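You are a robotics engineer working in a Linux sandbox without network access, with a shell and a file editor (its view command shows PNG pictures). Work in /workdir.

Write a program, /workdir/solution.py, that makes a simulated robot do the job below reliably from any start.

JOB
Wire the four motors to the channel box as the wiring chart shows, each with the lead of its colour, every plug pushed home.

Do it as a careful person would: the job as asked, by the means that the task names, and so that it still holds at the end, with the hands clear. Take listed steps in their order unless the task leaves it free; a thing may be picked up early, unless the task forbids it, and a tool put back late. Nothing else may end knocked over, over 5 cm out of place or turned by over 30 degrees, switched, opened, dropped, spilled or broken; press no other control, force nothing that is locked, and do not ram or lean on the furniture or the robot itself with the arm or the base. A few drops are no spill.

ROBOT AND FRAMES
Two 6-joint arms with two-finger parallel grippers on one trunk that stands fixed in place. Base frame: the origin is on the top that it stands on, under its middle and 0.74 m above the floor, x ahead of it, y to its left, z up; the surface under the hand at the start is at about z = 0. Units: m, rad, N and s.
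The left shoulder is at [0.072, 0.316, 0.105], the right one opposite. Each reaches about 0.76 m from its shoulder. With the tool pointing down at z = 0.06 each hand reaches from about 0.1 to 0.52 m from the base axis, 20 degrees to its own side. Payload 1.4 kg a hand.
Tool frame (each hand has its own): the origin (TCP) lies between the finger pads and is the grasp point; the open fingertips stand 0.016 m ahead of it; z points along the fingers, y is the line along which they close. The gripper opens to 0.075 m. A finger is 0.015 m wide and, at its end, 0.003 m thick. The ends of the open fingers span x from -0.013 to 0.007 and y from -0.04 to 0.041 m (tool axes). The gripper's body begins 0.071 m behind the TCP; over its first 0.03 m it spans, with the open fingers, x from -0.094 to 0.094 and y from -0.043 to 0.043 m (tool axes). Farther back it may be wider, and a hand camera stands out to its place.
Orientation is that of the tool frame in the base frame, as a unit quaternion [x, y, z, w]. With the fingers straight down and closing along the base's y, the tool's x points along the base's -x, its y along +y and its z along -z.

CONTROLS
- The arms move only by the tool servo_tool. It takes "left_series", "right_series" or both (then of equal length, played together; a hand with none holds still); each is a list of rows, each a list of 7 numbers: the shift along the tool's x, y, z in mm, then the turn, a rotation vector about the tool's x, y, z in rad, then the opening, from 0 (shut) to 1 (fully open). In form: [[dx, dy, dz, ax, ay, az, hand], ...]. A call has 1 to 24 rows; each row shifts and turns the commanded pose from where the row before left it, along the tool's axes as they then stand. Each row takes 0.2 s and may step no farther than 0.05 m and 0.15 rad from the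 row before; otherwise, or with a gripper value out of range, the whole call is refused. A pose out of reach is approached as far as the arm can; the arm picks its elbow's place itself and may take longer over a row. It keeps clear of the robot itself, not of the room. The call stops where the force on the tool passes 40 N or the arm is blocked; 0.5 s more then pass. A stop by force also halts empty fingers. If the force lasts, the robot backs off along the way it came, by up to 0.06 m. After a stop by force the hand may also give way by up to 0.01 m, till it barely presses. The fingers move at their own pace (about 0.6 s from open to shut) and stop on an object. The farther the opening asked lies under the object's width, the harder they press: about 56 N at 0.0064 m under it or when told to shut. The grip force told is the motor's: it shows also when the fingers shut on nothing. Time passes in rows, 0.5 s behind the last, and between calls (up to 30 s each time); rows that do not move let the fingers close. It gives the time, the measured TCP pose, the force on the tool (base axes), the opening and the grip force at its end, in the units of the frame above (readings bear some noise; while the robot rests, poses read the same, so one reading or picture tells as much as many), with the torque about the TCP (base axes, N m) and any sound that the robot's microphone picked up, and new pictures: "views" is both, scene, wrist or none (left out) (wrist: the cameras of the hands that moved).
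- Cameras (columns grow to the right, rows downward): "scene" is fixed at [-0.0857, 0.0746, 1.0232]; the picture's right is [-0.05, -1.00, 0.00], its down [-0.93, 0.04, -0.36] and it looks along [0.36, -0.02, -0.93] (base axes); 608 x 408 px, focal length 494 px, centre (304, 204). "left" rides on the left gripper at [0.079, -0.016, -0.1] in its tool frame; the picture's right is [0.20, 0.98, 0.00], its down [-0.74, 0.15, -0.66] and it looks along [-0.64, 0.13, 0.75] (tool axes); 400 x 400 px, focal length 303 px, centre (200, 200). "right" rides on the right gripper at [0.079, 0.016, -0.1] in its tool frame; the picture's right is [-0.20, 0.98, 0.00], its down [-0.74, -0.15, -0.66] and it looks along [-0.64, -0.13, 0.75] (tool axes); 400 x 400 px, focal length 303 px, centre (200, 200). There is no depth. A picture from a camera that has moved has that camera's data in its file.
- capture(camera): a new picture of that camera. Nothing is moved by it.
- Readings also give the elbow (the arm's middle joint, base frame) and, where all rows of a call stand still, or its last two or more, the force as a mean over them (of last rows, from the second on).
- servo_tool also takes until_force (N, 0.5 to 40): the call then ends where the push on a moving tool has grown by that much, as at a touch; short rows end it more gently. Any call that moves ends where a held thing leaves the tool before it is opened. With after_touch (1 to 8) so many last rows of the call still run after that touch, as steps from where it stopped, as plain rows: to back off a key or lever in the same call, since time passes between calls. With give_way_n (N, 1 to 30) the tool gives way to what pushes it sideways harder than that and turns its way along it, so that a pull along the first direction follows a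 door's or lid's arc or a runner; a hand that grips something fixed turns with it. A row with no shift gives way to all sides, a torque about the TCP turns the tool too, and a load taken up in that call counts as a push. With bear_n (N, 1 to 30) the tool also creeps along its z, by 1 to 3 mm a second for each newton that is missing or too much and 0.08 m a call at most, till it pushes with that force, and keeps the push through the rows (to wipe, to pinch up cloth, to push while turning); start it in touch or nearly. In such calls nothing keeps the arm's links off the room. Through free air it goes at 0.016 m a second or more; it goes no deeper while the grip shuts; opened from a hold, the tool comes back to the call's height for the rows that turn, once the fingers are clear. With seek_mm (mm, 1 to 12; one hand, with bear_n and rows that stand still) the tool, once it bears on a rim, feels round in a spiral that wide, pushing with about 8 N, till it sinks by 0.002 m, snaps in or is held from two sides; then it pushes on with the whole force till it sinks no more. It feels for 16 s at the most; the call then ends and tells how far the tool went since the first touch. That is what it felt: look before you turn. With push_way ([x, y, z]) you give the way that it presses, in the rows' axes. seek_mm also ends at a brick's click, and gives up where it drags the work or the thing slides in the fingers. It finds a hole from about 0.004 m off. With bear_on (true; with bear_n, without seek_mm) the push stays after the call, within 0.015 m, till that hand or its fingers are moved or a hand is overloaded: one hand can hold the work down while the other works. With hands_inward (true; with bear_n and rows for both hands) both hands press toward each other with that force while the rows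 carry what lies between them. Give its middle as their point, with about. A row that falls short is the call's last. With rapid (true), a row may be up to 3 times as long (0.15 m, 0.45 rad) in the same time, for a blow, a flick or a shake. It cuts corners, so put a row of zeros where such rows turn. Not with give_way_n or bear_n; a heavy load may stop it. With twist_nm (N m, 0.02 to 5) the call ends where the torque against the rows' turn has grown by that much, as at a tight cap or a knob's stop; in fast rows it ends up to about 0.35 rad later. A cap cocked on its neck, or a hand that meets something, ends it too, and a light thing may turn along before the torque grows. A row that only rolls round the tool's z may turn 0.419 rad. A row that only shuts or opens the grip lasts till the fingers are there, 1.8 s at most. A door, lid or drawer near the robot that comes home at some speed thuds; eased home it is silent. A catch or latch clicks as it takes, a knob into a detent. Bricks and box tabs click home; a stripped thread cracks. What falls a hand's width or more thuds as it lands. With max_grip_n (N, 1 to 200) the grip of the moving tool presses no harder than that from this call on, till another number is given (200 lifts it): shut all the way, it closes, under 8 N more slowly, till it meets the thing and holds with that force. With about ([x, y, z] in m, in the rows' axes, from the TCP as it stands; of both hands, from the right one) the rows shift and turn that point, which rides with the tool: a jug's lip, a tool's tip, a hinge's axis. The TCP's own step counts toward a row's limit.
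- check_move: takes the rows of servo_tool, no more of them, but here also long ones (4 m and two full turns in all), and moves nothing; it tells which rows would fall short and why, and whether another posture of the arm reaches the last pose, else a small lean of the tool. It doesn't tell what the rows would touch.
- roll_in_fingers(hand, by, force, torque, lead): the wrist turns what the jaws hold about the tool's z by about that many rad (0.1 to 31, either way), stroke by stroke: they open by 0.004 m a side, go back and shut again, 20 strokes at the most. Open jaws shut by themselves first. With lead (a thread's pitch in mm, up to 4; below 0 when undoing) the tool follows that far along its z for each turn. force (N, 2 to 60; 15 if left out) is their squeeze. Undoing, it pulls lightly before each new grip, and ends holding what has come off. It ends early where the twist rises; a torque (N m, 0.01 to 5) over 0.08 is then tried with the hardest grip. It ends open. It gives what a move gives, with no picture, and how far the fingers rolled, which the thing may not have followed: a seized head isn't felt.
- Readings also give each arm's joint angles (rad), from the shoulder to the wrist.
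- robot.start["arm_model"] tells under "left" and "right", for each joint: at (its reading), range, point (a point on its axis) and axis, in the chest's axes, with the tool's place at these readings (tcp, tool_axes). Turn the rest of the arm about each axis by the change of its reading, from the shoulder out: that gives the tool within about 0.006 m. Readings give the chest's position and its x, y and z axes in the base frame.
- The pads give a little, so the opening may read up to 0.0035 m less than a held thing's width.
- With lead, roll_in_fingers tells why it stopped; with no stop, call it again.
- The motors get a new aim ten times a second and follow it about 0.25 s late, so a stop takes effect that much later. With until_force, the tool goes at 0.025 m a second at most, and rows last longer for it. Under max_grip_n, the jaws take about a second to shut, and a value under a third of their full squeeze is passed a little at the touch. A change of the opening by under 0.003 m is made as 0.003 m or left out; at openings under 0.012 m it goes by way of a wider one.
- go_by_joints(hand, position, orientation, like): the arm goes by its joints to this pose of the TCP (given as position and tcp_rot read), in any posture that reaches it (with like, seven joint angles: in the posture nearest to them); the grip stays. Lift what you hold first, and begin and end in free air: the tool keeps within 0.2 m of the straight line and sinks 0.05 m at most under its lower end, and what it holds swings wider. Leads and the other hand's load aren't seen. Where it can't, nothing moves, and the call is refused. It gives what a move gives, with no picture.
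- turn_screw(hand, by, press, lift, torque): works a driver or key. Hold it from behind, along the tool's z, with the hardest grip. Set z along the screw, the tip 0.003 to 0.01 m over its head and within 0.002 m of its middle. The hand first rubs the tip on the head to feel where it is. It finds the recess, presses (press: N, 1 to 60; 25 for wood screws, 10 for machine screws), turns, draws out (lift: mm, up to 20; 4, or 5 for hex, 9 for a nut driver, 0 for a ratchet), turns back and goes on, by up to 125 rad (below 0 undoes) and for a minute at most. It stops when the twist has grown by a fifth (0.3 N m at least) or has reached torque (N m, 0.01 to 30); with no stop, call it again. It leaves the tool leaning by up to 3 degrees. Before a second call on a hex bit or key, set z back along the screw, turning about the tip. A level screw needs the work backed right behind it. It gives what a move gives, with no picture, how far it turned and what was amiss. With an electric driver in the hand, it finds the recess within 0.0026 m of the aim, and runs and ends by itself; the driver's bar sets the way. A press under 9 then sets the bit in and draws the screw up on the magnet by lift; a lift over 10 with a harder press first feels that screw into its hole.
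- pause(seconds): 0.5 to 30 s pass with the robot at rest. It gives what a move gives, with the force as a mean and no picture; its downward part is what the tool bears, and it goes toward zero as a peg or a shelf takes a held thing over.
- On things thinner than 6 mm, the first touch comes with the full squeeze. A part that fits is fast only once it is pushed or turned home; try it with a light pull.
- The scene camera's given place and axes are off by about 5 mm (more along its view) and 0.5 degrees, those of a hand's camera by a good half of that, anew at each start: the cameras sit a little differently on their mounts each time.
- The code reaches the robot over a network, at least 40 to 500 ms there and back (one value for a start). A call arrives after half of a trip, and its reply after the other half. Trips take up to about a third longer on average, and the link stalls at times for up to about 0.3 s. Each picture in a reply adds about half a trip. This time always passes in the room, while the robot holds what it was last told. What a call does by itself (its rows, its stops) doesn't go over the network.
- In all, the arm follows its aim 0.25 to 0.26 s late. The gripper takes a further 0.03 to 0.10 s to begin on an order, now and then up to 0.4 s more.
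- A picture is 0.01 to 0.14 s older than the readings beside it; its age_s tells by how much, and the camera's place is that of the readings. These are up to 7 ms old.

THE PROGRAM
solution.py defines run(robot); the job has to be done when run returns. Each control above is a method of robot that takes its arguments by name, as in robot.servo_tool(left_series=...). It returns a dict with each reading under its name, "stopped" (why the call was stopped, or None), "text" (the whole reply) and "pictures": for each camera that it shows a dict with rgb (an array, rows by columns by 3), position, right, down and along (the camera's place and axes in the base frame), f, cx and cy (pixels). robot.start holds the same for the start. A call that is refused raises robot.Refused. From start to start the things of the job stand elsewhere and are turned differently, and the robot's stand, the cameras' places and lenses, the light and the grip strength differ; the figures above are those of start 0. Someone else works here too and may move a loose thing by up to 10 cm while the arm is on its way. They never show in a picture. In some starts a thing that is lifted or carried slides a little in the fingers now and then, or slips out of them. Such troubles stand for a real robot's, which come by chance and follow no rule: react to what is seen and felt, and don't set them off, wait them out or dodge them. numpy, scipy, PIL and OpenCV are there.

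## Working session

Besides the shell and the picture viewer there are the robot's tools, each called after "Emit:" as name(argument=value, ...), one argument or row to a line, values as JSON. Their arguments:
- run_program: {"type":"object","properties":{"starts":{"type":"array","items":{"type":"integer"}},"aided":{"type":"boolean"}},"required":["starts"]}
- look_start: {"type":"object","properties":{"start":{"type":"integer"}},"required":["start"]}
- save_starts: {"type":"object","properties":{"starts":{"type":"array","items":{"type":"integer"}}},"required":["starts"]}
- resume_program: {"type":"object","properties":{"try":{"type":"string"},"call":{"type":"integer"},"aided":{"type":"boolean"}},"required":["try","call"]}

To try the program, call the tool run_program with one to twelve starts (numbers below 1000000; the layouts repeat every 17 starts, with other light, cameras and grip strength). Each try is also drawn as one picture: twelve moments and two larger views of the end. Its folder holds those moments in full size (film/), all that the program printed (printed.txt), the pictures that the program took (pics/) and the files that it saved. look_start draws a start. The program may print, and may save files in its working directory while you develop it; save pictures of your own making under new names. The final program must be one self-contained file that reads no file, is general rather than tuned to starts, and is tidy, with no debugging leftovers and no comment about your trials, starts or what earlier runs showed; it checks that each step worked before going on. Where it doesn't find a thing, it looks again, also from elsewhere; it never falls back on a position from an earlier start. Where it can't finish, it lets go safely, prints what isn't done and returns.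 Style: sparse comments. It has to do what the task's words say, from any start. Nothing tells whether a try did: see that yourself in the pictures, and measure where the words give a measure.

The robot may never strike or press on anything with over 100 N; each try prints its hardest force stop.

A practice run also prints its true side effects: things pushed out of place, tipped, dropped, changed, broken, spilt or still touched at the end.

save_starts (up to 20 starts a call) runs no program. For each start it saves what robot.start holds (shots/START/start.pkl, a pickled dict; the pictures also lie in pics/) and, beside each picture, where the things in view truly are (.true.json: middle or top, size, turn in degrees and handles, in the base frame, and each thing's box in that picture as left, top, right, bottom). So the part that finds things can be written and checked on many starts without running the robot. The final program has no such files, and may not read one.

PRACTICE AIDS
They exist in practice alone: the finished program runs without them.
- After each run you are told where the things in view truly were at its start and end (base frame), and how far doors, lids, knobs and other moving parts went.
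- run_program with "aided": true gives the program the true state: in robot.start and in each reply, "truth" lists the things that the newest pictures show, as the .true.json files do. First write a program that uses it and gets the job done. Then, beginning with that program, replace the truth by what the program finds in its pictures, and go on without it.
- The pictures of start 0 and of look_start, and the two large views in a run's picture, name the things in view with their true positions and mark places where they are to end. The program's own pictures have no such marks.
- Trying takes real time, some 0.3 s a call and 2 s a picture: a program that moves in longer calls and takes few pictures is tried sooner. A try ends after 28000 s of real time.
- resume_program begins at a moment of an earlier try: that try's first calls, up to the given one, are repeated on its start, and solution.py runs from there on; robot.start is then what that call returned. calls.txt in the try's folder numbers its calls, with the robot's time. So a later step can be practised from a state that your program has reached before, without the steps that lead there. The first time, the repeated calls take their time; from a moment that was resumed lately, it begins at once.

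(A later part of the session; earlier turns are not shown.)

```bash
cd /workdir; cat src/g_job.py src/dev.py
```

```text
# ---------------------------------------------------------------- the job

class Job:
    ROUNDS = 40

    def __init__(self, robot):
        self.robot = robot
        arms = {hand: Arm(robot, hand) for hand in HANDS}
        self.rig = Rig(arms)
        self.hands = [Hand(arms[hand], self.rig) for hand in HANDS]
        self.wiring, self.tried, self.spots = None, [], [-0.04, 0.26, 0.11, -0.2, 0.4, -0.32]
        self.checked, self.pressed, self.empty_searches = set(), set(), 0

    def use(self, hand):
        for other in self.hands:
            if other is not hand:
                other.park()
        return hand

    def view(self, x, y, z, yaw, pitch, rig=None):
        return (self.rig.pose if rig is None else rig) @ tool_pose((x, y, z), np.radians(yaw), np.radians(pitch))

    def nearest_first(self, y):
        return sorted(self.hands, key=lambda hand: -hand.side * y)

    def pictures_of_table(self):
        for hand in self.hands:
            hand.park()
        yield Picture(self.robot.capture(camera="scene")["pictures"]["scene"])
        for yaw, hand in itertools.product((-20, 15, -50), self.hands):
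            pose = tool_pose((0.24, 0.24 * hand.side, 0.18), np.radians(yaw) * hand.side, np.radians(22))
            yield self.use(hand).look_from(pose)

    def find_rig(self):
        for picture in self.pictures_of_table():
            for x, y, _ in self.rig.guesses(picture)[:1]:
                for hand, (aside, yaw, height) in itertools.product(self.nearest_first(y), ((0.1, -20, 0.13), (0, 0, 0.15))):
                    pose = self.view(-0.13, aside * hand.side, height, yaw * hand.side, 28, frame((x, y, 0)))
                    if hand.gets_to(pose) and self.rig.find(hand.arm, self.use(hand).look_from(pose)):
                        return
        raise Setback("the rig was not found")

    def calibrate(self, hand):
        """Looks at the rig from several sides, which tells the offsets of this arm's joints."""
        good = 0
        for x, y, z, yaw in ((-0.13, 0.12, 0.12, -20), (-0.08, 0.2, 0.09, -55), (-0.08, 0.1, 0.09, 35),
                             (-0.1, 0.15, 0.1, 0), (-0.13, 0.25, 0.12, -35), (-0.15, 0.2, 0.14, -10)):
            pose = self.view(x, y * hand.side, z, yaw * hand.side, 30)
            if good < 3 and hand.gets_to(pose):
                picture = self.use(hand).look_from(pose)
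                good += self.rig.measure(hand.arm, picture, *((20, 20) if good else (45, 60)), 0.7)
        if good < 2:
            self.rig.lost = True
            raise Setback(f"the {hand.arm.hand} hand does not see the rig")
        hand.calibrated = True

    def read_wiring(self):
        for x, y, pitch in itertools.product((-0.1, -0.15), (0, 0.08, -0.08), (52, 44)):
            pose = self.view(x, y, 0.22, 0, pitch)
            hand = next((hand for hand in self.nearest_first(self.rig.place[1] + 0.05) if hand.gets_to(pose)), None)
            self.wiring = hand and read_chart(self.use(hand).look_from(pose))
            if self.wiring:
                return
        raise Setback("the chart could not be read")

    def prepare(self):
        if self.rig.lost:
            self.find_rig()
        for hand in sorted(self.hands, key=lambda hand: hand.parked):
            if not hand.calibrated:
                self.calibrate(hand)
            if not self.wiring:
                self.read_wiring()
                note('wiring', self.wiring, self.rig.place)

    def open_sockets(self, colour):
        return [socket for socket in self.wiring[colour] if socket not in self.rig.taken]

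    def on_table(self, points):
        x, y, _ = apply(inverse(self.rig.pose), points).T
        beside = (abs(y) > 0.26) & (x < 0.05)
        feet = np.min([np.linalg.norm(points[:, :2] - hand.arm.kin.base[:2], axis=1) for hand in self.hands], 0)
        return ((x < -0.012) | beside) & (points[:, 0] > 0.08) & (feet > 0.07)

    def survey(self, spot, round_):
        """A picture of the table in front of the rig, around a place along it."""
        middle = np.array([0.055 - self.rig.place[0] / 2, spot])
        yaws = (80, -80, 60, -60, 30, -30, 0)[::-1 if round_ else 1]
        hands = sorted(self.hands, key=lambda hand: hand.parked)
        for yaw, (back, pitch), hand in itertools.product(yaws, ((0.08, 17), (0.04, 3)), hands):
            x, y = middle - back * np.array([np.cos(np.radians(yaw)), np.sin(np.radians(yaw))])
            pose = self.view(x, y, 0.13, yaw, pitch)
            if hand.gets_to(pose):
                picture = self.use(hand).look_from(pose)
                self.rig.measure(hand.arm, picture, 12, 10, 0.7)
                return picture
        return None

    def staging(self, colour, plug, socket, things):
        """A hand, a grasp and a place that bring a plug within reach of a hand that serves the socket."""
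        takers = [hand for hand in self.hands if hand.can_serve(socket)]
        givers = [(hand, style) for style in Hand.STYLES for hand in self.hands if hand.can_grasp(plug, style)]
        givers.sort(key=lambda giver: self.failures(plug, giver))
        anchors = [apply(self.rig.pose, self.rig.socket(name)) for name in self.wiring[colour] if name in self.rig.taken]
        along = apply(inverse(self.rig.pose), plug[:3, 3])[1]
        places = []
        for x, y, yaw in itertools.product(np.arange(-0.19, -0.06, 0.03), np.arange(-5, 6) * 0.03, np.arange(-4, 5) * 0.45):
            place = self.rig.pose @ flat(x, along + y, 0, yaw)
            step, back = place[:3, 3] - plug[:3, 3], wrap(bearing(plug) - bearing(place))
            if (np.linalg.norm(step) > 0.025 and abs(back) < 1.8
                    and all(np.linalg.norm(place[:3, 3] - anchor) < 0.3 for anchor in anchors)):
                cost = np.linalg.norm(step) - 0.4 * step @ place[:3, 0] + 0.04 * abs(yaw) + 5 * crowding(place, *things)
                places.append((cost, place, back))
        places.sort(key=lambda entry: entry[0])
        # The cord turns a released plug most of the way back.
        for spring, (hand, style) in itertools.product((0.7, 0.35, 0.0), givers):
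            for _, place, back in places:
                results = [place @ flat(0, 0, 0, turn) for turn in (spring * back + 0.1, spring * back - 0.1, 0)]
                if (all(hand.reaches(level(place, height) @ grasp_pose(*style[:2])) for height in (0.04, 0))
                        and any(all(taker.can_grasp(result) for result in results) for taker in takers)):
                    return hand, style, place
        return None

    def would_bar(self, colour, plug, socket):
        """Whether the lead would then hang before empty sockets, though its plug lies in no other lead's way."""
        empty = [y for name, y in Rig.SOCKETS.items() if name not in self.rig.taken and name not in self.wiring[colour]]
        low, high = sorted(Rig.SOCKETS[name] for name in self.wiring[colour])
        along = apply(inverse(self.rig.pose), plug[:3, 3])[1]
        return (self.open_sockets(colour) == [socket] and any(low < y < high for y in empty)
                and all(abs(along - y) > 0.07 for y in empty))

    def failures(self, plug, grasp=None):
        """How often a plug was gone for in vain where it lies, in all or with one grasp."""
        return sum(np.linalg.norm(plug[:3, 3] - place) < 0.015 and grasp in (None, used) for place, used in self.tried)

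    def moves(self, picture):
        """What could be done with the plugs in a picture, the most promising first; without a hand, it is a relay."""
        found = []
        for colour in COLOURS:
            sockets = sorted(self.open_sockets(colour), key=Rig.SOCKETS.get)
            for plug in find_plugs(picture, colour, self.on_table) if sockets else []:
                things = clutter(picture, [plug])
                for order, socket in enumerate(sockets):
                    cost = (40 * min(crowding(plug, *things), 0.03) + 0.02 * order - 4 * plug[0, 3]
                            + 0.4 * self.would_bar(colour, plug, socket) + self.failures(plug))
                    hands = [hand for hand in self.hands if hand.can_serve(socket) and hand.can_grasp(plug)]
                    note('option', colour, socket, plug[:3, 3] * 1000, np.degrees(bearing(plug)), crowding(plug, *things) * 1000, [h.arm.hand for h in hands], cost)
                    for hand in hands:
                        stretch = abs(hand.arm.kin.base[1] - hand.before(socket, 0)[1, 3])
                        found.append((cost + 0.05 * stretch + 0.5 * self.failures(plug, (hand, Hand.STYLES[0])),
                                      colour, plug, socket, hand, things))
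                    found.append((cost + (0.8 if hands else 0.1), colour, plug, socket, None, things))
        return [entry[1:] for entry in sorted(found, key=lambda entry: entry[0])]

    def pull_out(self, cord):
        """Drags a plug toward the open table by its cord; False if no hand gets at that either."""
        for spot, style, hand in itertools.product(sorted(cord, key=self.failures), Hand.STYLES, self.hands):
            grasp = hand.grasp_for(spot, style)
            if grasp is None:
                continue
            start = level(spot) @ grasp
            for back, x in itertools.product((0.06, 0.03), (-0.12, -0.09, -0.15)):
                off = apply(inverse(self.rig.pose) @ spot, (-back, 0, 0))[0] - x
                end = shifted(start, -back * spot[:3, 0] - np.clip(off, -0.1, 0.1) * self.rig.pose[:3, 0])
                if hand.reaches(end) and hand.gets_to(shifted(start, 0.03 * UP)):
                    self.tried.append((spot[:3, 3], None))
                    note('do', 'tug', hand.arm.hand, Hand.STYLES.index(style), start[:2, 3] * 1000, end[:2, 3] * 1000)
                    self.use(hand).tug(start, end)
                    return True
        return False

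    def advance(self):
        """Finds a loose plug and puts it into its socket, or else nearer to the hand that can."""
        cords = []
        for round_, spot in itertools.product(range(2), list(self.spots)):
            picture = self.survey(spot, round_)
            for colour, plug, socket, hand, things in self.moves(picture) if picture else []:
                move = (hand, Hand.STYLES[0], None) if hand else self.staging(colour, plug, socket, things)
                if not move or self.failures(plug) > 3:
                    cords.append(trace_cord(picture, colour, level(plug)))
                    continue
                hand, style, place = move
                self.spots.insert(0, self.spots.pop(self.spots.index(spot)))
                self.tried.append((plug[:3, 3], (hand, style)))
                note('do', colour, socket, hand.arm.hand, plug[:2, 3] * 1000, np.degrees(bearing(plug)), *([] if place is None else [Hand.STYLES.index(style), 'to', place[:2, 3] * 1000, np.degrees(bearing(place))]))
                self.use(hand).pick(colour, plug, style)
                return hand.insert(socket) if place is None else hand.put_down(place)
        if not any(self.pull_out(cord) for cord in sorted(cords, key=len, reverse=True)):
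            self.empty_searches += 1
            self.rig.lost, self.tried = True, []
            raise Setback("no loose plug was found within reach")

    def colour_for(self, socket):
        return next(colour for colour in COLOURS if socket in self.wiring[colour])

    def protrusion(self, picture, socket):
        """How far the plug of the right colour stands out from its seat; None if the picture shows none there."""
        seat = self.rig.pose @ self.rig.seat(socket)
        home, loose = (plug_outline(picture, self.colour_for(socket), seat @ frame((-out, 0, 0)),
                                    (0.002, 0.0005, 0.0005, 0.15, 0.04, 0.04), 1.5).refine((4, 3, 2, 2)) for out in (0, 0.005))
        fit = loose if loose.share > home.share + 0.08 else home
        note('seat', fit, socket, (inverse(seat) @ fit.pose)[:3, 3] * 1000, home.share, loose.share)
        return -(inverse(seat) @ fit.pose)[0, 3] if fit.share > 0.6 and fit.seen > 40 else None

    def inspect(self):
        """Looks whether each plug that was put in is still home; one that hangs loose is pushed again."""
        outs = {}
        for (x, aside, yaw, pitch), y in itertools.product(
                ((-0.05, 0, 0, 12), (-0.07, 0.05, -30, 20), (-0.07, -0.05, 30, 20), (-0.09, 0.02, 0, 30)), (0.167, 0, -0.167)):
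            near = [socket for socket in self.rig.taken - self.home(outs) if abs(Rig.SOCKETS[socket] - y) < 0.07]
            pose = self.view(x, y + aside, 0.1, yaw, pitch)
            hand = next((hand for hand in self.nearest_first(pose[1, 3]) if hand.gets_to(pose)), None)
            if not near or not hand:
                continue
            picture = self.use(hand).look_from(pose)
            rig_view = copy.copy(picture)
            if self.rig.measure(hand.arm, rig_view, 12, 10, 0.5):
                picture.pose = rig_view.pose
                found = {socket: self.protrusion(picture, socket) for socket in near}
                outs.update({socket: out for socket, out in found.items() if out is not None})
        note('inspect', self.rig.taken - set(outs), set(outs) - self.home(outs))
        self.rig.taken, self.checked = set(outs), self.home(outs)
        for socket in self.rig.taken - self.checked:
            plug = self.rig.pose @ self.rig.seat(socket) @ frame((-outs[socket], 0, 0))
            self.use(self.nearest_first(plug[1, 3])[0]).press_home(self.colour_for(socket), plug)
            self.pressed.add(socket)

    def home(self, outs):
        return {socket for socket, out in outs.items() if out < (0.002 if socket in self.pressed else 0.0012)}

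    def heard_pop(self):
        sounds = [sound for hand in self.hands for sound in hand.arm.sounds]
        for hand in self.hands:
            hand.arm.sounds = []
        return any("pop" in sound for sound in sounds)

    def recover(self):
        """Lays down whatever a hand still holds and takes the hands out of the way."""
        for hand in sorted(self.hands, key=lambda hand: hand.held is None):
            try:
                if hand.held is not None and hand.grips():
                    plug = inverse(self.rig.pose) @ hand.arm.pose @ hand.held
                    hand.put_down(self.rig.pose @ flat(min(plug[0, 3], -0.08), plug[1, 3], 0, bearing(plug)))
            except Setback:
                pass
            try:
                if hand.held is not None:
                    hand.let_go()
                if hand.arm.adrift:
                    hand.park()
            except (Setback, self.robot.Refused):
                pass

    def run(self):
        for _ in range(self.ROUNDS):
            if len(self.checked) == len(Rig.SOCKETS) or self.empty_searches == 3:
                break
            try:
                self.prepare()
                if self.heard_pop() or len(self.rig.taken) == len(Rig.SOCKETS):
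                    self.inspect()
                else:
                    self.advance()
            except (Setback, self.robot.Refused) as setback:
                note('SETBACK', setback)
                print(f"Setback: {setback}.")
                self.recover()
        for hand in self.hands:
            try:
                hand.park()
            except (Setback, self.robot.Refused) as setback:
                print(f"The {hand.arm.hand} hand could not be parked: {setback}.")
        empty = [socket for socket in Rig.SOCKETS if socket not in self.rig.taken]
        unsure = [socket for socket in Rig.SOCKETS if socket not in self.checked]
        if empty:
            print("Not done: no plug is in " + ", ".join(empty) + ".")
        elif unsure:
            print("Not done: the plug was not seen home in " + ", ".join(unsure) + ".")
        else:
            print("All eight plugs are home.")


def run(robot):
    Job(robot).run()


import pickle, time, traceback
np.set_printoptions(suppress=True,linewidth=200,precision=1)
OUT=open('out.txt','w'); LOG=open('replies.txt','w'); FITS=[]; STATE={'n':0,'t':0,'truth':[]}
def fmt(x):
    if isinstance(x,np.ndarray): return '['+' '.join('%.1f'%v if abs(x).max()>0.6 else '%.3f'%v for v in x.ravel())+']'
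    if isinstance(x,(float,np.floating)): return '%.4g'%x
    return str(x)
def note(tag,*a):
    a=list(a)
    if a and isinstance(a[0],OutlineFit):
        f=a[0]; T=f.place(f.x); p=f.picture
        FITS.append(dict(tag=tag,call=STATE['n'],id=id(p),data=p.data,free=np.packbits(p.free>0),pose=p.pose.copy(),T=T,uv=p.pixels(apply(T,f.points)),misses=f.misses,share=f.share,info=a[1:],x=f.x,T0=f.place(0*f.x),truth=STATE['truth']))
        a[0]='#%d share %.2f seen %d bloom %.2f x %s %s'%(len(FITS)-1,f.share,f.seen,f.bloom,f.x[:3]*1000,np.degrees(f.x[3:]))
        if tag in('plugfit','aim'): a.append((p.pose@T)[:3,3]*1000)
    if tag=='result':
        h=a.pop()
        if a[2]:
            keep=h.held,h.gripped,h.rig.place,h.rig.spread,[A.offset for A in h.rig.arms.values()]
            try:
                lack=h.sight(); S=inverse(lack@h.arm.pose)@h.rig.pose@h.rig.seat(a[0]); P=inverse(S)@keep[0]; Q=inverse(S)@h.held
                a+=['err',h.colour,h.arm.hand,apply(P,Plug.TIP)*1000-Plug.TIP*1000,np.degrees(rotvec(P[:3,:3])),'seated',Q[:3,3]*1000]; FITS[-1].update(seat=inverse(h.camera.mount)@S,mount=h.camera.mount,gripped=keep[1])
            except Setback: pass
            h.held,h.gripped=keep[:2]
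        G=inverse(h.GRASP); D=inverse(G)@h.held; a+=['held',D[:3,3]*1000,np.degrees(rotvec(D[:3,:3]))]
    print('%d %.0f'%(STATE['n'],STATE['t']),tag,*[fmt(x) for x in a],file=OUT,flush=True)
_pi=Picture.__init__
def _init(self,data,pose=None): _pi(self,data,pose); self.data=data
Picture.__init__=_init
class Spy:
    def __init__(s,r): s.r=r; s.start=r.start; s.Refused=r.Refused
    def __getattr__(s,k):
        def f(**a):
            o=getattr(s.r,k)(**a); STATE['n']+=1; STATE['t']=o.get('clock',STATE['t'])
            if o.get('truth'): STATE['truth']=o['truth']
            LOG.write('--- %d %s %s\n%s\n'%(STATE['n'],k,{x:(len(y) if isinstance(y,list) else y) for x,y in a.items()},o.get('text'))); LOG.flush()
            if o.get('stopped'): note('STOP',o['stopped'])
            if 'out of reach' in o.get('text',''): note('STOP',[l for l in o['text'].split('\n') if 'out of reach' in l])
            if o.get('heard'): note('HEARD',o['heard'])
            return o
        return f
_send=Arm.send
def _s(self,*a,**k):
    r=_send(self,*a,**k); LOG.write('LAG %d %s q %s lag %s\n'%(STATE['n'],self.hand,np.round(self.q,2).tolist(),np.round((self.aim-self.q)*1000).tolist())); return r
Arm.send=_s
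_run=run
def run(robot):
    try: _run(Spy(robot))
    except Exception: note('CRASH',traceback.format_exc()); print('crash')
    finally: pickle.dump(FITS,open('fits.pkl','wb'))
```

```bash
cd /workdir; cat src/f_hand.py
```

```text
# ---------------------------------------------------------------- what a hand does

def bearing(plug):
    return np.arctan2(plug[1, 0], plug[0, 0])


def level(plug, table=0.0):
    return flat(plug[0, 3], plug[1, 3], table + Plug.HALF[2], bearing(plug))


def grasp_pose(turn, pitch):
    """The tool's pose in a plug's frame, with the fingertips as low as the plug's underside."""
    height = 0.0167 * np.cos(pitch) + 0.0057 * np.sin(pitch) - Plug.HALF[2]
    return flat(0, 0, 0, turn) @ tool_pose((-0.025 * np.sin(pitch), 0, height), 0, pitch)


class Hand:
    # Turn, pitch and most twist of the hand on a plug. Only the first suits a socket; the others lay a plug elsewhere.
    STYLES = ((0, np.pi / 6, 0.3), (np.pi, np.pi / 6, 0.3), (0, 0.1, 0.6), (np.pi, 0.1, 0.6))
    GRASP = grasp_pose(*STYLES[0][:2])
    HALF_OPEN = 0.4
    FINGERTIPS = np.array([(0.0057, 0.016, 0.0166), (0.0057, -0.016, 0.0166)])
    SHAPE = np.vstack([*finger_parts(0.03), corners((-0.055, -0.058, -0.1), (0.03, 0.058, -0.071)),
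                       corners((0.06, -0.035, -0.125), (0.1, 0.035, -0.08)), (0.11, 0, -0.13)])
    # Points of the left hand, each with the distance that the robot keeps between it and the arm's own upright axis.
    BULGES = np.array([(0.052, -0.022, -0.168, 0.073), (0.104, -0.014, -0.122, 0.062),
                       (-0.003, 0.05, -0.045, 0.08), (-0.003, -0.05, -0.045, 0.08)])
    FIRM, SLID = (0.0025, 0.0002, 0.0005, 0.01, 0.04, 0.006), (0.005, 0.0002, 0.002, 0.01, 0.15, 0.006)
    STANDOFF = 0.0045
    PUSHES = (4, 7, 10, 13, 15, 17, 18, 19, 20, 21, 22)

    def __init__(self, arm, rig):
        self.arm, self.rig, self.camera = arm, rig, HandCamera(arm, arm.robot.start)
        self.side = np.sign(arm.kin.base[1])
        out = np.radians(40) * (self.side > 0)
        self.rest = tool_pose(arm.kin.base * [1, 1, 0] + apply(flat(0, 0, 0.18, out), (0.24, 0, 0)), out, 0.35)
        self.parked, self.calibrated, self.table = False, False, 0.002
        self.held, self.gripped, self.colour = None, None, None

    def clear(self, pose):
        """Whether the hand stays off the rig, the chart behind it and the robot's own feet."""
        points, (x, y, _) = apply(pose, self.SHAPE), self.arm.kin.base
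        bulges = apply(pose, self.BULGES[:, :3] * [1, self.side, 1])
        if ((np.linalg.norm(bulges[:, :2] - (x, y), axis=1) < self.BULGES[:, 3]).any()
                or any(np.linalg.norm(points[:, :2] - foot, axis=1).min() < 0.06 for foot in ((0, 0), (x, -y)))):
            return False
        if not self.rig.known:
            return True
        x, y, z = apply(inverse(self.rig.pose), points).T
        on_rig = (abs(y) < 0.255) & ((x > -0.003) & (z < 0.058) | (x > 0.025) & (z < 0.1))
        return not (on_rig | (x > 0.08 + 0.3 * z)).any()

    def reaches(self, pose, margin=0.08):
        return self.clear(pose) and self.arm.kin.margin(self.arm.joints_for(pose)) > margin

    def grasp_for(self, plug, style=STYLES[0], margin=0.09):
        """A grasp of a lying plug that the arm reaches, or None. The closing fingers take out its twist."""
        turn, pitch, most = style
        for twist in sorted(np.arange(-most, most + 0.01, 0.15), key=abs):
            grasp = grasp_pose(turn + twist, pitch)
            if all(self.reaches(level(plug, height) @ grasp, margin) for height in (0, 0.045)):
                return grasp
        return None

    def can_grasp(self, plug, style=STYLES[0]):
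        return self.grasp_for(plug, style) is not None

    def before(self, socket, gap, held=None, aside=(0, 0)):
        """The tool's pose that puts the held plug's tip this far before a socket."""
        plug = self.rig.pose @ frame(self.rig.socket(socket) - Plug.TIP + [-gap, *aside])
        return plug @ (self.GRASP if held is None else inverse(held))

    def can_serve(self, socket):
        return all(self.reaches(shifted(self.before(socket, gap), height * UP), margin)
                   for gap, height, margin in ((-0.009, 0, 0.14), (-0.009, 0.035, 0.09), (0.03, 0.03, 0.09)))

    def leg(self, start, end, seed, step):
        """Joint readings from start to end, on a straight line or else by the joints; None if something is in the way."""
        arm, last = self.arm, self.arm.joints_for(end)
        paths = [arm.line(start, end, seed, step)]
        if arm.kin.margin(last) > 0.03:
            paths.append(list(np.linspace(seed, last, int(abs(last - seed).max() / (2.5 * step)) + 2)[1:]))
        for path in filter(None, paths):
            poses = [arm.kin.pose(q + arm.offset) for q in path[1:-1]]
            if all(self.clear(pose) and pose[2, 3] > min(start[2, 3], end[2, 3]) - 0.02 for pose in poses):
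                return path
        return None

    def route(self, stops, step):
        path = [self.arm.q]
        for start, end in zip(stops, stops[1:]):
            leg = [] if np.allclose(start, end) else self.leg(start, end, path[-1], step)
            if leg is None:
                return None
            path += leg
        return path[1:]

    def way_to(self, goal, height=0.1, step=0.035):
        """A route up, across and down, or None; if need be the hand turns or swings round further out."""
        arm, base = self.arm, self.arm.kin.base
        ends = [self.raised(pose, height) for pose in (arm.pose, goal)]
        detours = [[]]
        for share in (1, 0.5, 0):
            out = (ends[1] * share + ends[0] * (1 - share))[:3, 3] - base
            place = apply(flat(base[0], base[1], height + 0.01, np.arctan2(out[1], out[0])), (0.24, 0, 0))
            detours.append([frame(place, end[:3, :3]) for end in ends])
        wide, last = arm.joints_for(self.rest), arm.joints_for(goal)
        if last is not None:
            detours.append([arm.kin.pose(np.r_[q[0], wide[1:5], q[5]] + arm.offset) for q in (arm.q, last)])
        paths = (self.route([arm.pose, ends[0], *detour, ends[1], goal], step) for detour in detours)
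        return next((path for path in paths if path is not None), None)

    def gets_to(self, pose):
        return self.reaches(pose) and self.way_to(pose) is not None

    def travel(self, goal, height=0.1, step=0.035):
        path = self.way_to(goal, height, step)
        if path is None:
            raise Setback("no free way was found")
        self.parked = False
        if path and not self.arm.follow(path):
            raise Setback("the arm was stopped on its way")

    def raised(self, pose, height):
        """The pose lifted to a height, or as near to it as the arm can."""
        for rise in np.arange(height - pose[2, 3], 0, -0.015):
            if self.reaches(shifted(pose, rise * UP), 0.04):
                return shifted(pose, rise * UP)
        return pose

    def park(self):
        if self.parked:
            return
        arm = self.arm
        try:
            self.travel(self.rest, 0.13)
        except Setback:
            up = arm.q - [0, 0.25, 0, 0, 0, 0]
            if not arm.follow([*np.linspace(arm.q, up, 5)[1:], *np.linspace(up, arm.joints_for(self.rest), 25)[1:]]):
                raise
        arm.anchor()
        self.parked = True

    def look_from(self, pose):
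        self.arm.opening = 1.0
        self.travel(pose)
        return self.camera.look()

    def touch_down(self, goal):
        """Sinks till the hand is held up; True if that is by the table, whose height is then noted."""
        arm = self.arm
        arm.move(shifted(goal, 0.002 * UP), 0.005, learn=False)
        down, sunk = np.linalg.solve(arm.kin.jacobian(arm.q + arm.offset)[1], np.r_[-0.003 * UP, 0, 0, 0]), []
        for _ in range(9):
            height = arm.pose[2, 3]
            stopped = not arm.send([arm.aim + down])
            sunk.append(height - arm.pose[2, 3])
            note('touch', arm.pose[2, 3] * 1000, sunk[-1] * 1000)
            if stopped or (len(sunk) > 1 and sunk[-1] < 0.0006 and sum(sunk) < 0.003 * len(sunk) - 0.0035):
                touched = apply(arm.pose, self.FINGERTIPS)[:, 2].min()
                if touched < 0.0095:
                    self.table = max(touched, -0.006)
                return touched < 0.0095
        raise Setback("the table was not felt")

    def aim_at(self, colour, plug, errors, span):
        """Measures a lying plug anew, within the given errors unless it clearly lies otherwise."""
        picture = self.camera.look()
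        fit, loose = (plug_outline(picture, colour, plug, spread).search(span, 20).refine((7, 5, 3, 2, 2))
                      for spread in (errors, Plug.LYING))
        fit = loose if loose.share > fit.share + 0.12 else fit
        note('aim', fit, colour, fit is loose)
        if fit.share < 0.6 or fit.seen < 25:
            raise Setback(f"the {colour} plug is not where it was")
        return fit.pose

    def straddle(self, colour, plug, grasp):
        """Sets the open fingers on the table on both sides of a plug; gives the plug's pose."""
        arm, trim = self.arm, np.zeros(3)
        arm.move(level(plug, 0.02) @ grasp, 0.01)
        plug = self.aim_at(colour, level(plug, self.table), (0.004, 0.004, 0.001, 0.08, 0.05, 0.15), 16)
        for attempt in range(4):
            goal = shifted(level(plug, self.table) @ grasp, trim)
            if attempt:
                arm.move(shifted(arm.pose, 0.008 * UP), 0.005)
                arm.opening = self.HALF_OPEN
                arm.move(shifted(goal, 0.008 * UP), 0.005)
            landed = self.touch_down(goal)
            if landed:
                trim = np.clip(goal[:3, 3] - arm.pose[:3, 3], -0.006, 0.006) * [0.7, 0.7, 0]
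            else:
                # A finger stands on a neighbouring plug: sweep that aside.
                note('sweep')
                arm.set_opening(0.8)
            plug = self.aim_at(colour, level(plug, self.table), (0.005, 0.003, 0.0005, 0.08, 0.04, 0.1), 12)
            miss = inverse(level(plug)) @ arm.pose @ inverse(grasp)
            note('miss', self.table * 1000, miss[:3, 3] * 1000, np.degrees(bearing(miss)), np.degrees(heading(grasp)))
            if landed and abs(miss[0, 3]) < 0.0035 and abs(miss[1, 3]) < 0.005 and abs(bearing(miss)) < 0.2:
                return plug
        raise Setback(f"the fingers could not be set around the {colour} plug")

    def pick(self, colour, plug, style):
        self.arm.opening = self.HALF_OPEN
        self.travel(level(plug, 0.04) @ self.grasp_for(plug, style))
        fit = fit_lying(self.camera.look(), colour, [level(plug)], 30)
        note('plugfit', fit, colour)
        if fit.share < 0.65 or fit.seen < 30:
            raise Setback(f"the {colour} plug is not where it was")
        grasp = self.grasp_for(fit.pose, style, 0.06)
        if grasp is None:
            raise Setback(f"the {colour} plug lies out of this hand's reach")
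        self.grip(colour, self.straddle(colour, fit.pose, grasp))

    def grip(self, colour, plug):
        arm = self.arm
        held = inverse(arm.pose) @ plug
        arm.set_opening(0)
        if arm.gap > 0.0128:
            # A cord beside the plug was caught too: grip above it.
            arm.set_opening(self.HALF_OPEN)
            arm.move(shifted(arm.pose, 0.0045 * UP), 0.003)
            held = inverse(arm.pose) @ plug
            arm.set_opening(0)
        note('gap', arm.gap * 1000)
        if not self.grips():
            self.let_go()
            raise Setback(f"the fingers did not close on the {colour} plug")
        along, across = held[:3, 0] * [1, 0, 1] / np.hypot(held[0, 0], held[2, 0]), [0, np.sign(held[1, 1]), 0]
        self.colour = colour
        self.held = self.gripped = frame(held[:3, 3] * [1, 0, 1], np.transpose([along, across, np.cross(along, across)]))

    def grips(self):
        return 0.009 < self.arm.gap < 0.0128

    def check_grip(self):
        if not self.grips():
            raise Setback(f"the {self.colour} plug slipped out")

    def carry(self, goal):
        self.travel(goal, 0.07, 0.02)
        self.check_grip()

    def put_down(self, plug):
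        goal = level(plug) @ inverse(self.held)
        goal = shifted(goal, UP * (self.table - apply(goal, self.FINGERTIPS)[:, 2].min()))
        self.carry(shifted(goal, 0.015 * UP))
        self.touch_down(goal)
        self.let_go()

    def tug(self, start, end):
        """Pinches a cord with the tool at start and drags it along the table to end."""
        arm = self.arm
        arm.opening = self.HALF_OPEN
        self.travel(shifted(start, 0.03 * UP))
        self.touch_down(shifted(start, self.table * UP))
        try:
            arm.set_opening(0)
            note('tug', arm.gap * 1000)
            if not 0.001 < arm.gap < 0.006:
                raise Setback("the fingers did not close on the cord")
            for pose in (start, end):
                arm.move(shifted(pose, 0.012 * UP), 0.008)
        finally:
            self.let_go()

    def let_go(self):
        arm = self.arm
        arm.set_opening(self.HALF_OPEN)
        self.held = None
        inward = (arm.kin.base - arm.pose[:3, 3]) * [0.02, 0.02, 0]
        for k in range(3):
            path = arm.line(arm.pose, shifted(arm.pose, 0.035 * UP + k * inward), arm.q, 0.012)
            if path and arm.follow(path):
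                return

    def measure_plug(self, picture):
        """Corrects where the plug sits in the fingers."""
        view = copy.copy(picture)
        for colour in COLOURS:
            if colour not in ("black", self.colour):
                view.free = view.free * (1 - cv2.dilate(colour_mask(picture, colour).astype(np.uint8), disc(2)))
        if self.colour == "black":
            holes = [cone((0, Rig.SOCKET_RADIUS)) + self.rig.socket(name) for name in Rig.SOCKETS]
            view.cover(inverse(picture.pose) @ self.rig.pose, holes, 2)
        expected = picture.pose @ inverse(self.camera.mount) @ self.gripped
        firm = plug_outline(view, self.colour, expected, self.FIRM, 1.5).refine((3, 2, 2))
        slid = plug_outline(view, self.colour, expected, self.SLID, 1.5).search(14, 24).refine((4, 3, 2, 2))
        note('held', firm, self.colour)
        note('slid', slid, self.colour)
        if slid.share > max(0.8, firm.share + 0.15) and slid.seen > 0.7 * firm.seen:
            self.held = self.gripped = self.camera.mount @ slid.place(slid.x)
        elif firm.share > 0.55 and firm.seen > 20:
            self.held = self.camera.mount @ firm.place(firm.x)

    def sight(self, span=8):
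        """Measures the held plug and the rig in one picture; gives what the arm's own pose then lacks."""
        picture = self.camera.look()
        self.check_grip()
        rig_view = copy.copy(picture)
        rig_view.cover(inverse(self.camera.mount) @ self.held, Plug.PARTS, 4)
        if not self.rig.measure(self.arm, rig_view, span, 8, 0.45):
            self.rig.lost = True
            raise Setback("the rig is not where it was")
        picture.pose = rig_view.pose
        self.measure_plug(picture)
        return picture.pose @ inverse(self.arm.pose @ self.camera.mount)

    def run_up(self, goal, trim, beyond=0.0):
        """Backs off and comes up to the goal in one go, so that no joint sticks; gives the joints' miss."""
        arm, end = self.arm, self.arm.joints_for(goal)
        if arm.kin.margin(end) < 0.02:
            raise Setback(f"the {self.colour} plug sits askew in the fingers")
        forward = np.linalg.solve(arm.kin.jacobian(end + arm.offset)[1], np.r_[self.rig.pose[:3, 0], 0, 0, 0])
        side = np.where(forward > 0, 1, -1)
        run = side * np.maximum(abs(forward) * 0.011, 0.7 * Arm.FRICTION)
        lead = side * (arm.band[1] - arm.band[0]) / 2
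        start, last = end + arm.band.mean(0) - run, end + arm.band.mean(0) + lead + trim
        back = np.where(side * (arm.q - end + run) > 0, -lead, lead)
        aims = [start + back, start + back, start + lead + trim, last - forward * 0.004, last]
        if not arm.send(aims + [last + forward * beyond] * (beyond > 0)):
            raise Setback("the arm was stopped")
        return end - arm.q

    def tip_error(self, socket, aside, lack):
        """From the held plug's tip to where it is aimed on the socket's mouth, in the rig's axes."""
        tip = apply(inverse(self.rig.pose) @ lack @ self.arm.pose @ self.held, Plug.TIP)
        return self.rig.socket(socket) + [0, *aside] - tip

    def line_up(self, socket, aside, lack):
        """Practises the last stretch till the plug's tip arrives on the socket's axis, then sets it in."""
        trim = np.zeros(6)
        for attempt in range(7):
            miss = self.run_up(inverse(lack) @ self.before(socket, self.STANDOFF, self.held, aside), trim)
            trim += np.clip(miss, -0.015, 0.015) * 0.7 / (1 + 0.2 * attempt)
            if attempt == 0:
                lack = self.sight()
            note('line', self.tip_error(socket, aside, lack) * 1000)
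            astray = np.hypot(*self.tip_error(socket, aside, lack)[1:])
            if attempt and astray < 0.0005 + 0.0001 * attempt:
                break
            if attempt > 2 and astray > 0.004:
                raise Setback(f"a cord holds the {self.colour} plug back")
        self.run_up(inverse(lack) @ self.before(socket, self.STANDOFF, self.held, aside), trim, self.STANDOFF + 0.003)
        note('set', self.tip_error(socket, aside, lack) * 1000)
        return max(0, self.tip_error(socket, aside, lack)[0] + 0.003)

    def push(self, lead=0.0, insist=False):
        """Pushes straight on with rising force, from an aim that is lead ahead; True once the plug has snapped home."""
        arm, way = self.arm, self.rig.pose[:3, 0]
        J = arm.kin.jacobian(arm.q + arm.offset)[1]
        forward, per_newton = np.linalg.solve(J, np.r_[way, 0, 0, 0]), way @ J[:3] / arm.STIFFNESS
        base, origin, heard = arm.aim - forward * lead, arm.pose[:3, 3], len(arm.sounds)
        force, depths = 2, [0.0]

        def press(forces):
            free = arm.send([base + forward * depths[-1] + per_newton * f for f in forces], rest=1)
            depths.append((arm.pose[:3, 3] - origin) @ way)
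            return free

        for goal in self.PUSHES:
            free, force = press(np.linspace(force, goal, 3)[1:]), goal
            home = any("snap" in sound for sound in arm.sounds[heard:])
            note('push', force, depths[-1] * 1000, ((arm.pose[:3, 3] - origin) @ self.rig.pose[:3, 1:3]) * 1000)
            beside_hole = force >= 13 and depths[-1] - depths[1] < 0.00032 * force
            if home or not free or (beside_hole and not insist):
                break
        if free:
            press(np.linspace(force, 0, 5)[1:])
        self.rig.doubt(0.001, 0.003)
        return home

    def insert(self, socket):
        arm = self.arm
        self.carry(shifted(self.before(socket, 0.022, self.held), 0.025 * UP))
        lack = self.sight(20)
        for attempt, aside in enumerate(0.0015 * np.array([(0, 0), (0, 0), (0, 1), (0, -1), (1, 0), (-1, 0)])):
            if not self.reaches(inverse(lack) @ self.before(socket, -0.008, self.held), 0.04):
                raise Setback(f"the {self.colour} plug sits askew in the fingers")
            near = inverse(lack) @ self.before(socket, 0.01, self.held, aside)
            arm.move(frame([*near[:2, 3], max(near[2, 3], arm.pose[2, 3])], near[:3, :3]), 0.008, rest=0)
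            arm.move(near, 0.008)
            home = self.push(self.line_up(socket, aside, lack), insist=attempt == 1)
            note('result', socket, aside * 1000, home, self)
            if home:
                self.rig.taken.add(socket)
                return self.let_go()
            arm.move(shifted(arm.pose, -0.026 * self.rig.pose[:3, 0]), 0.004)
            lack = self.sight()
        raise Setback(f"the {self.colour} plug did not go into socket {socket}")

    def press_home(self, colour, plug):
        """Grips a plug that hangs loose in its socket and pushes it home."""
        self.arm.opening = self.HALF_OPEN
        self.travel(shifted(plug @ self.GRASP, 0.035 * UP))
        for height in (0.02, 0.0):
            picture = self.camera.look()
            lack = np.eye(4)
            if self.rig.measure(self.arm, picture, 12, 8, 0.45):
                lack = picture.pose @ inverse(self.arm.pose @ self.camera.mount)
            self.arm.move(inverse(lack) @ shifted(plug @ self.GRASP, height * UP), 0.005)
        self.grip(colour, inverse(lack) @ plug)
        self.push(insist=True)
        note('pressed', colour)
        self.let_go()
```

```bash
cd /workdir; cat src/c_vision.py src/d_rig.py
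```

```text
# ---------------------------------------------------------------- pictures and outlines

def camera_pose(data):
    axes = np.transpose([data["right"], data["down"], data["along"]])
    return frame(data["position"], Rotation.from_matrix(axes).as_matrix())


def nudged(T, x):
    """T shifted by x[:3] and turned about its own origin by x[3:]."""
    return frame(T[:3, 3] + x[:3], rot(x[3:]) @ T[:3, :3])


def corners(low, high):
    return np.array([(x, y, z) for x in (low[0], high[0]) for y in (low[1], high[1]) for z in (low[2], high[2])])


def sample(image, uv):
    return map_coordinates(image, [uv[..., 1], uv[..., 0]], order=1, mode="nearest")


def disc(radius):
    return cv2.getStructuringElement(cv2.MORPH_ELLIPSE, (2 * radius + 1, 2 * radius + 1))


def finger_parts(gap):
    """Convex pieces of the two fingers, in the tool frame."""
    knee = [(5.7, 0, -10.7), (5.7, 7.4, -10.7), (-15, 0, 5.6)]
    tip = knee + [(5.7, 0, 16), (5.7, 2.7, 16), (-5.1, 0, 16)]
    shank = knee + [(5.7, 25.1, -53), (5.7, 25.1, -72), (5.7, 0, -72), (-51, 0, -47.5)]
    return [(np.array(part) * 1e-3 + [0, gap / 2, 0]) * [1, side, 1] for side in (1, -1) for part in (tip, shank)]


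class Picture:
    def __init__(self, data, pose=None):
        rgb = cv2.GaussianBlur(data["rgb"].astype(np.float32), (0, 0), 0.6)
        self.grey = rgb.mean(2)
        lit = (self.grey > np.percentile(self.grey, 45)) & (rgb.max(2) < 250)
        self.rgb = rgb / np.median(rgb[lit] / self.grey[lit, None], 0)
        self.f, self.centre = data["f"], np.array([data["cx"], data["cy"]]) - 0.5
        self.pose = camera_pose(data) if pose is None else pose
        self.free = np.ones(self.grey.shape, np.float32)

    def pixels(self, points):
        """Pixels of points given in the camera's frame."""
        return points[..., :2] / np.maximum(points[..., 2:], 0.01) * self.f + self.centre

    def project(self, points):
        return self.pixels(apply(inverse(self.pose), points))

    def on_plane(self, uv, z):
        rays = np.c_[(uv - self.centre) / self.f, np.ones(len(uv))] @ self.pose[:3, :3].T
        return self.pose[:3, 3] + rays * (z - self.pose[2, 3]) / np.minimum(rays[:, 2:], -0.02)

    def shows(self, uv):
        inside = (uv > 2).all(-1) & (uv < np.array(self.grey.shape[::-1]) - 3).all(-1)
        return inside & (sample(self.free, uv) > 0.9)

    def area(self, T, parts, margin):
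        """The pixels of convex parts; T leads from their frame to the camera's."""
        mask = np.zeros(self.grey.shape, np.uint8)
        for part in parts:
            hull = cv2.convexHull(np.round(self.pixels(apply(T, part)) * 8).astype(np.int32))
            cv2.fillConvexPoly(mask, hull, 1, shift=3)
        return cv2.dilate(mask, disc(margin)) > 0

    def cover(self, T, parts, margin=2):
        self.free = self.free * ~self.area(T, parts, margin)

    def chroma(self, colour):
        k = ("red", "green", "blue").index(colour)
        return self.rgb[..., k] - np.delete(self.rgb, k, 2).max(2)

    def tint(self, colour):
        """How strongly each pixel leans to red, green or blue, whatever its brightness."""
        return self.chroma(colour) / (self.rgb.max(2) + 12)

    def silhouette(self, T, parts, spacing):
        """Points on the outline of convex parts, with its outward normals in the picture."""
        corner_uv = [self.pixels(apply(T, part)).astype(np.float32) for part in parts]
        hulls = [cv2.convexHull(uv, returnPoints=False)[:, 0] for uv in corner_uv]
        points, normals = [], []
        for part, uv, hull in zip(parts, corner_uv, hulls):
            others = [other[order] for other, order in zip(corner_uv, hulls) if other is not uv]
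            for i, j in zip(hull, np.roll(hull, -1)):
                along = uv[j] - uv[i]
                length = np.linalg.norm(along)
                if length < 1.5:
                    continue
                normal, count = np.array([along[1], -along[0]]) / length, int(length / spacing) + 1
                for t in (np.arange(count) + 0.5) / count:
                    outside = (uv[i] + along * t + normal * 1.5).tolist()
                    if all(cv2.pointPolygonTest(other, outside, False) < 0 for other in others):
                        points.append(part[i] + (part[j] - part[i]) * t)
                        normals.append(normal)
        return np.reshape(points, (-1, 3)), np.reshape(normals, (-1, 2))


class OutlineFit:
    """Fits a model's edges to a picture.

    place(x) leads from the model's frame to the camera's, and x has the covariance spread.
    marks(T) gives points on the model's edges, the ways in which image rises there, and their errors in pixels.
    All edges may lie up to about BLOOM pixels toward their dark or bright side.
    """
    BLOOM = 0.3

    def __init__(self, picture, image, place, marks, spread, least_rise):
        self.picture, self.image, self.place, self.marks = picture, image, place, marks
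        self.spread, self.least_rise = spread, least_rise
        self.x = np.zeros(len(spread))

    @property
    def pose(self):
        return self.picture.pose @ self.place(self.x)

    def lay(self, x):
        T = self.place(x)
        points, normals, errors = self.marks(T)
        return points, self.picture.pixels(apply(T, points)), normals, errors

    def slopes(self, points, uv):
        moved = [self.picture.pixels(apply(self.place(self.x + step), points)) for step in 1e-5 * np.eye(len(self.x))]
        return (np.stack(moved, -1) - uv[..., None]) / 1e-5

    def search(self, span, trials):
        """Finds a first guess by sliding a number of likely outlines over the picture."""
        smooth = cv2.GaussianBlur(self.image, (0, 0), 1.5)
        gy, gx = np.gradient(smooth)
        rises = [np.pad(np.clip((gx * np.cos(a) + gy * np.sin(a)) / self.least_rise, -1, 1) * self.picture.free, span)
                 for a in np.arange(12) * np.pi / 6]
        random, best, size = np.random.default_rng(0), -np.inf, 2 * span + 1
        for trial in range(trials):
            x = random.multivariate_normal(np.zeros(len(self.x)), self.spread) * (trial > 0)
            if trial > 0.6 * trials:
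                x = 0.95 * self.x + 0.3 * x
            points, uv, normals, _ = self.lay(x)
            inside = (uv > 0).all(1) & (uv < np.array(self.image.shape[::-1]) - 1).all(1)
            ways = np.round(np.arctan2(normals[:, 1], normals[:, 0]) * 6 / np.pi).astype(int) % 12
            score = np.zeros((size, size), np.float32)
            for (u, v), way in zip(np.round(uv[inside]).astype(int), ways[inside]):
                score += rises[way][v:v + size, u:u + size]
            if inside.any() and score.max() > best:
                best, self.x = score.max(), x
                found = points[inside], uv[inside], np.array(np.unravel_index(score.argmax(), score.shape)[::-1]) - span
        if best > -np.inf:
            for _ in range(3):
                uv = self.picture.pixels(apply(self.place(self.x), found[0]))
                J = self.slopes(found[0], uv).reshape(-1, len(self.x))
                weight = np.linalg.inv(self.spread) * len(uv)
                miss = (found[1] + found[2] - uv).ravel()
                self.x = self.x + np.linalg.solve(J.T @ J + weight, J.T @ miss - weight @ self.x)
        return self

    def edges(self, uv, normals, reach):
        steps = np.arange(-reach - 2, reach + 2.01, 0.25)
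        line = uv[:, None] + normals[:, None] * steps[:, None]
        values, clear = sample(self.image, line), self.picture.shows(line)
        rise, steps = (values[:, 8:] - values[:, :-8]) * (clear[:, 8:] & clear[:, :-8]), steps[4:-4]
        peak = (rise * (1 - 0.3 * (steps / reach) ** 2) * (abs(steps) <= reach)).argmax(1)
        top = rise[np.arange(len(uv)), peak]
        weight = np.maximum(rise - 0.6 * top[:, None], 0) * (abs(steps - steps[peak, None]) <= 2)
        return (weight * steps).sum(1) / (weight.sum(1) + 1e-9), top > self.least_rise

    def refine(self, reaches):
        """Afterwards seen counts the marks in view, and share tells how many of them lie on an edge."""
        prior = block_diag(np.linalg.inv(self.spread), self.BLOOM ** -2)
        for reach in reaches:
            points, uv, normals, errors = self.lay(self.x)
            shown = self.picture.shows(uv + 1.5 * normals) & self.picture.shows(uv - 1.5 * normals)
            points, uv, normals, errors = points[shown], uv[shown], normals[shown], errors[shown]
            offsets, found = self.edges(uv, normals, reach)
            J, step = np.c_[(self.slopes(points, uv) * normals[..., None]).sum(1), np.ones(len(uv))], np.zeros(len(prior))
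            for _ in range(6):
                miss = (offsets - J @ step) / np.maximum(errors, reach / 3)
                weight = found / np.maximum(errors, reach / 4) ** 2 / (1 + miss ** 2)
                normal = J.T @ (weight[:, None] * J) + prior
                step = np.linalg.solve(normal, J.T @ (weight * offsets) - prior[:, :-1] @ self.x)
            self.x = self.x + step[:-1]
        self.points, self.misses, self.bloom = points, np.where(found, offsets - J @ step, np.inf), step[-1]
        self.seen, self.remaining = len(points), np.linalg.inv(normal)[:-1, :-1]
        self.share = (abs(self.misses) < 0.7 + errors / 2).sum() / max(self.seen, 1)
        return self


class HandCamera:
    """The camera of an arm, with its place on the hand measured from the outline of the fingers."""
    RAIL = corners((-0.05, -0.1, -0.08), (0.012, 0.1, -0.066))

    def __init__(self, arm, start):
        self.arm = arm
        self.mount = inverse(arm.read_pose) @ camera_pose(start["pictures"][arm.hand])
        self.spread = np.diag([0.004] * 3 + [0.004] * 3) ** 2
        self.sightings = 0

    def measure_mount(self, picture):
        def marks(T):
            points, normals = picture.silhouette(T, finger_parts(self.arm.gap), 5)
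            low = points[:, 2] > -0.04
            return points[low], normals[low], np.full(low.sum(), 0.7)

        fit = OutlineFit(picture, np.sqrt(picture.grey), lambda x: inverse(nudged(self.mount, x)), marks,
                         self.spread, 0.4)
        fit = fit.refine((3, 2, 2)) if self.sightings else fit.search(24, 12).refine((6, 4, 3, 2, 2))
        if fit.share > 0.7:
            self.mount, self.spread = nudged(self.mount, fit.x), fit.remaining + 1e-8 * np.eye(6)
            self.sightings += 1

    def look(self):
        self.arm.send([], rest=1, views="wrist")
        picture = Picture(self.arm.reply["pictures"][self.arm.hand])
        if self.sightings < 3 and self.arm.gap > 0.06:
            self.measure_mount(picture)
        picture.pose = self.arm.pose @ self.mount
        picture.cover(inverse(self.mount), finger_parts(self.arm.gap) + [self.RAIL], 1 if self.sightings else 12)
        return picture


# ---------------------------------------------------------------- the rig

class Rig:
    """Keeps the rig's pose and the offsets of the arms' joint readings, both measured from pictures of the rig.

    The rig's frame has its origin on the table under the middle of the socket face, with x into the sockets.
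    """
    SOCKETS = {"FAN": 0.205, "LEFT": 0.13, "1": 0.06, "2": 0.02, "3": -0.02, "4": -0.06, "RIGHT": -0.13, "WINCH": -0.205}
    SOCKET_HEIGHT, SOCKET_RADIUS = 0.028, 0.003
    PLATE = np.array([(0.0007, -0.245, 0.0002), (0.085, 0.245, 0.012)])
    BOXES = np.array([[(0.0007, y - 0.0297, 0.0135), (0.07, y + 0.0297, 0.0465)] for y in (0.205, 0.13, -0.13, -0.205)]
                     + [[(0.0007, -0.0857, 0.0138), (0.074, 0.0857, 0.0545)]])
    JOINT_ERRORS = np.radians([0.8, 0.8, 0.8, 2.5, 2.5, 2.5])
    VIEW_ERRORS = np.array([0.001] * 3 + [0.006] * 3)

    def __init__(self, arms):
        self.arms, self.place, self.taken = arms, np.zeros(3), set()
        self.known, self.lost = False, True
        self.spread = np.diag(np.r_[self.JOINT_ERRORS, self.JOINT_ERRORS, 0, 0, 0]) ** 2
        self.edges = self.list_edges()

    @property
    def pose(self):
        return flat(self.place[0], self.place[1], 0, self.place[2])

    def socket(self, name):
        return np.array([0, self.SOCKETS[name], self.SOCKET_HEIGHT])

    def seat(self, name):
        return frame(self.socket(name) - [Plug.HALF[0], 0, 0])

    def list_edges(self):
        """Rows of point, direction, brighter side, error in pixels and socket number."""
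        rows = []

        def edge(a, b, bright, error):
            a, b = np.array(a), np.array(b)
            count = int(np.linalg.norm(b - a) / 0.009) + 1
            rows.extend([*(a + (b - a) * t), *(b - a), *bright, error, -1] for t in np.arange(1, count + 1) / (count + 1))

        for (front, right, low), (back, left, top) in self.BOXES:
            edge((front, right, low), (front, left, low), UP, 1.5)
            edge((front, right, top), (front, left, top), UP, 0.7)
            for y, inward in ((right, 1), (left, -1)):
                edge((front, y, low), (front, y, top), (0, inward, 0), 1.5)
                edge((front, y, top), (back, y, top), (0, inward, 0), 1.2)
        (front, right, low), (_, left, top) = self.PLATE
        edge((front, right, low), (front, left, low), -UP, 0.9)
        for y in (right, left):
            edge((front, y, low), (front, y, top), (0, y, 0), 1.5)
        for k, name in enumerate(self.SOCKETS):
            for a in np.arange(10) * np.pi / 5:
                out = np.array([0, np.cos(a), np.sin(a)])
                rows.append([*(self.socket(name) + out * self.SOCKET_RADIUS), 0, -out[2], out[1], *out, 0.5, k])
        return np.array(rows)

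    def marks(self, picture, T):
        taken = [k for k, name in enumerate(self.SOCKETS) if name in self.taken]
        rows = self.edges[~np.isin(self.edges[:, 10], taken)]
        sight = inverse(T)[:3, 3] - rows[:, :3] + 1e-9
        entry = (self.BOXES[:, None] + [[0.001], [-0.001]] - rows[None, :, None, :3]) / sight[None, :, None]
        near, far = entry.min(2).max(2), entry.max(2).min(2)
        rows = rows[~((near < far) & (far > 0)).any(0) & (apply(T, rows[:, :3])[:, 2] > 0.04)]
        uv, along, bright = (picture.pixels(apply(T, rows[:, :3] + 1e-4 * way)) for way in (0, rows[:, 3:6], rows[:, 6:9]))
        normals = (along - uv)[:, ::-1] * [1, -1]
        normals *= (np.sign(((bright - uv) * normals).sum(1)) / (np.linalg.norm(normals, axis=1) + 1e-12))[:, None]
        return rows[:, :3], normals, rows[:, 9]

    def doubt(self, shift, turn):
        self.spread[12:, 12:] += np.diag([shift, shift, turn]) ** 2

    def match(self, arm, picture, span, trials):
        """Fits the rig's edges; also tells how the view depends on the joint offsets and on the rig's place."""
        eye, expected, rig = picture.pose[:3, 3], picture.pose, self.pose
        for name in self.taken:
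            picture.cover(inverse(expected) @ rig @ self.seat(name), Plug.PARTS, 4)
        _, points, axes = arm.kin.chain(arm.q + arm.offset)
        first, H = 6 * HANDS.index(arm.hand), np.zeros((6, 15))
        H[:, first:first + 6] = np.vstack([np.cross(axes, eye - points).T, axes.T])
        H[:2, 12:14] = -np.eye(2)
        H[:, 14] = -np.r_[np.cross(UP, eye - rig[:3, 3]), UP]
        fit = OutlineFit(picture, np.sqrt(picture.grey), lambda x: inverse(nudged(expected, x)) @ rig,
                         lambda T: self.marks(picture, T), H @ self.spread @ H.T + np.diag(self.VIEW_ERRORS ** 2), 0.3)
        if span:
            fit.search(span, trials)
        fit.refine((6, 4, 3, 2, 2))
        on_sockets = np.hypot(fit.points[:, 0], fit.points[:, 2] - self.SOCKET_HEIGHT) < 1.01 * self.SOCKET_RADIUS
        if fit.seen < 30 or (on_sockets.sum() > 5 and np.median(abs(fit.misses[on_sockets])) > 1.5):
            fit.share = 0
        return fit, H

    def accept(self, picture, fit, H):
        gain = self.spread @ H.T @ np.linalg.inv(fit.spread)
        change = gain @ fit.x
        self.spread = self.spread - gain @ (fit.spread - fit.remaining) @ gain.T
        for k, hand in enumerate(HANDS):
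            self.arms[hand].offset = self.arms[hand].offset + change[6 * k:6 * k + 6]
        self.place = self.place + change[12:]
        picture.pose, self.known, self.lost = self.pose @ inverse(fit.place(fit.x)), True, False

    def measure(self, arm, picture, span=0, trials=1, least=0.55):
        """Corrects the picture's pose, the rig's and the arm's offsets; False if the rig is not where expected."""
        fit, H = self.match(arm, picture, span, trials)
        note('rig', fit)
        if fit.share >= least:
            self.accept(picture, fit, H)
        return fit.share >= least

    def guesses(self, picture):
        """Where the rig may stand, judged by patches with the pale green of the channel box."""
        tint = picture.tint("green")
        pale = (tint > 0.08) & (tint < 0.33) & (picture.grey > 0.5 * np.median(picture.grey)) & (picture.free > 0)
        pale = cv2.morphologyEx(pale.astype(np.uint8), cv2.MORPH_OPEN, disc(2))
        count, labels = cv2.connectedComponents(cv2.morphologyEx(pale, cv2.MORPH_CLOSE, disc(2)))
        found = []
        for k in range(1, count):
            points = picture.on_plane(np.argwhere(labels == k)[:, ::-1], 0.016)
            front, aside = np.percentile(points[:, 0], 4), np.median(points[points[:, 0] <= np.median(points[:, 0]), 1])
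            if len(points) > 100 and 0.2 < front < 0.55 and abs(aside) < 0.5:
                found.append((len(points), front, aside))
        return [np.array([x, y, 0.0]) for _, x, y in sorted(found, reverse=True)]

    def find(self, arm, picture):
        """Looks for the rig anywhere in the picture."""
        before, matches = (self.place, self.spread.copy()), []
        self.spread[12:], self.spread[:, 12:] = 0, 0
        self.doubt(0.02, 0.05)
        for guess in self.guesses(picture)[:1]:
            for aside in (0, 0.03, -0.03, 0.06, -0.06):
                self.place = guess + [0, aside, 0]
                matches.append((self.place, *self.match(arm, picture, 30, 30)))
        if not any(fit.share > 0.72 and fit.seen > 100 for _, fit, _ in matches):
            self.place, self.spread = before
            return False
        self.place, fit, H = max(matches, key=lambda match: match[1].share * match[1].seen ** 0.5)
        self.accept(picture, fit, H)
        return True
```

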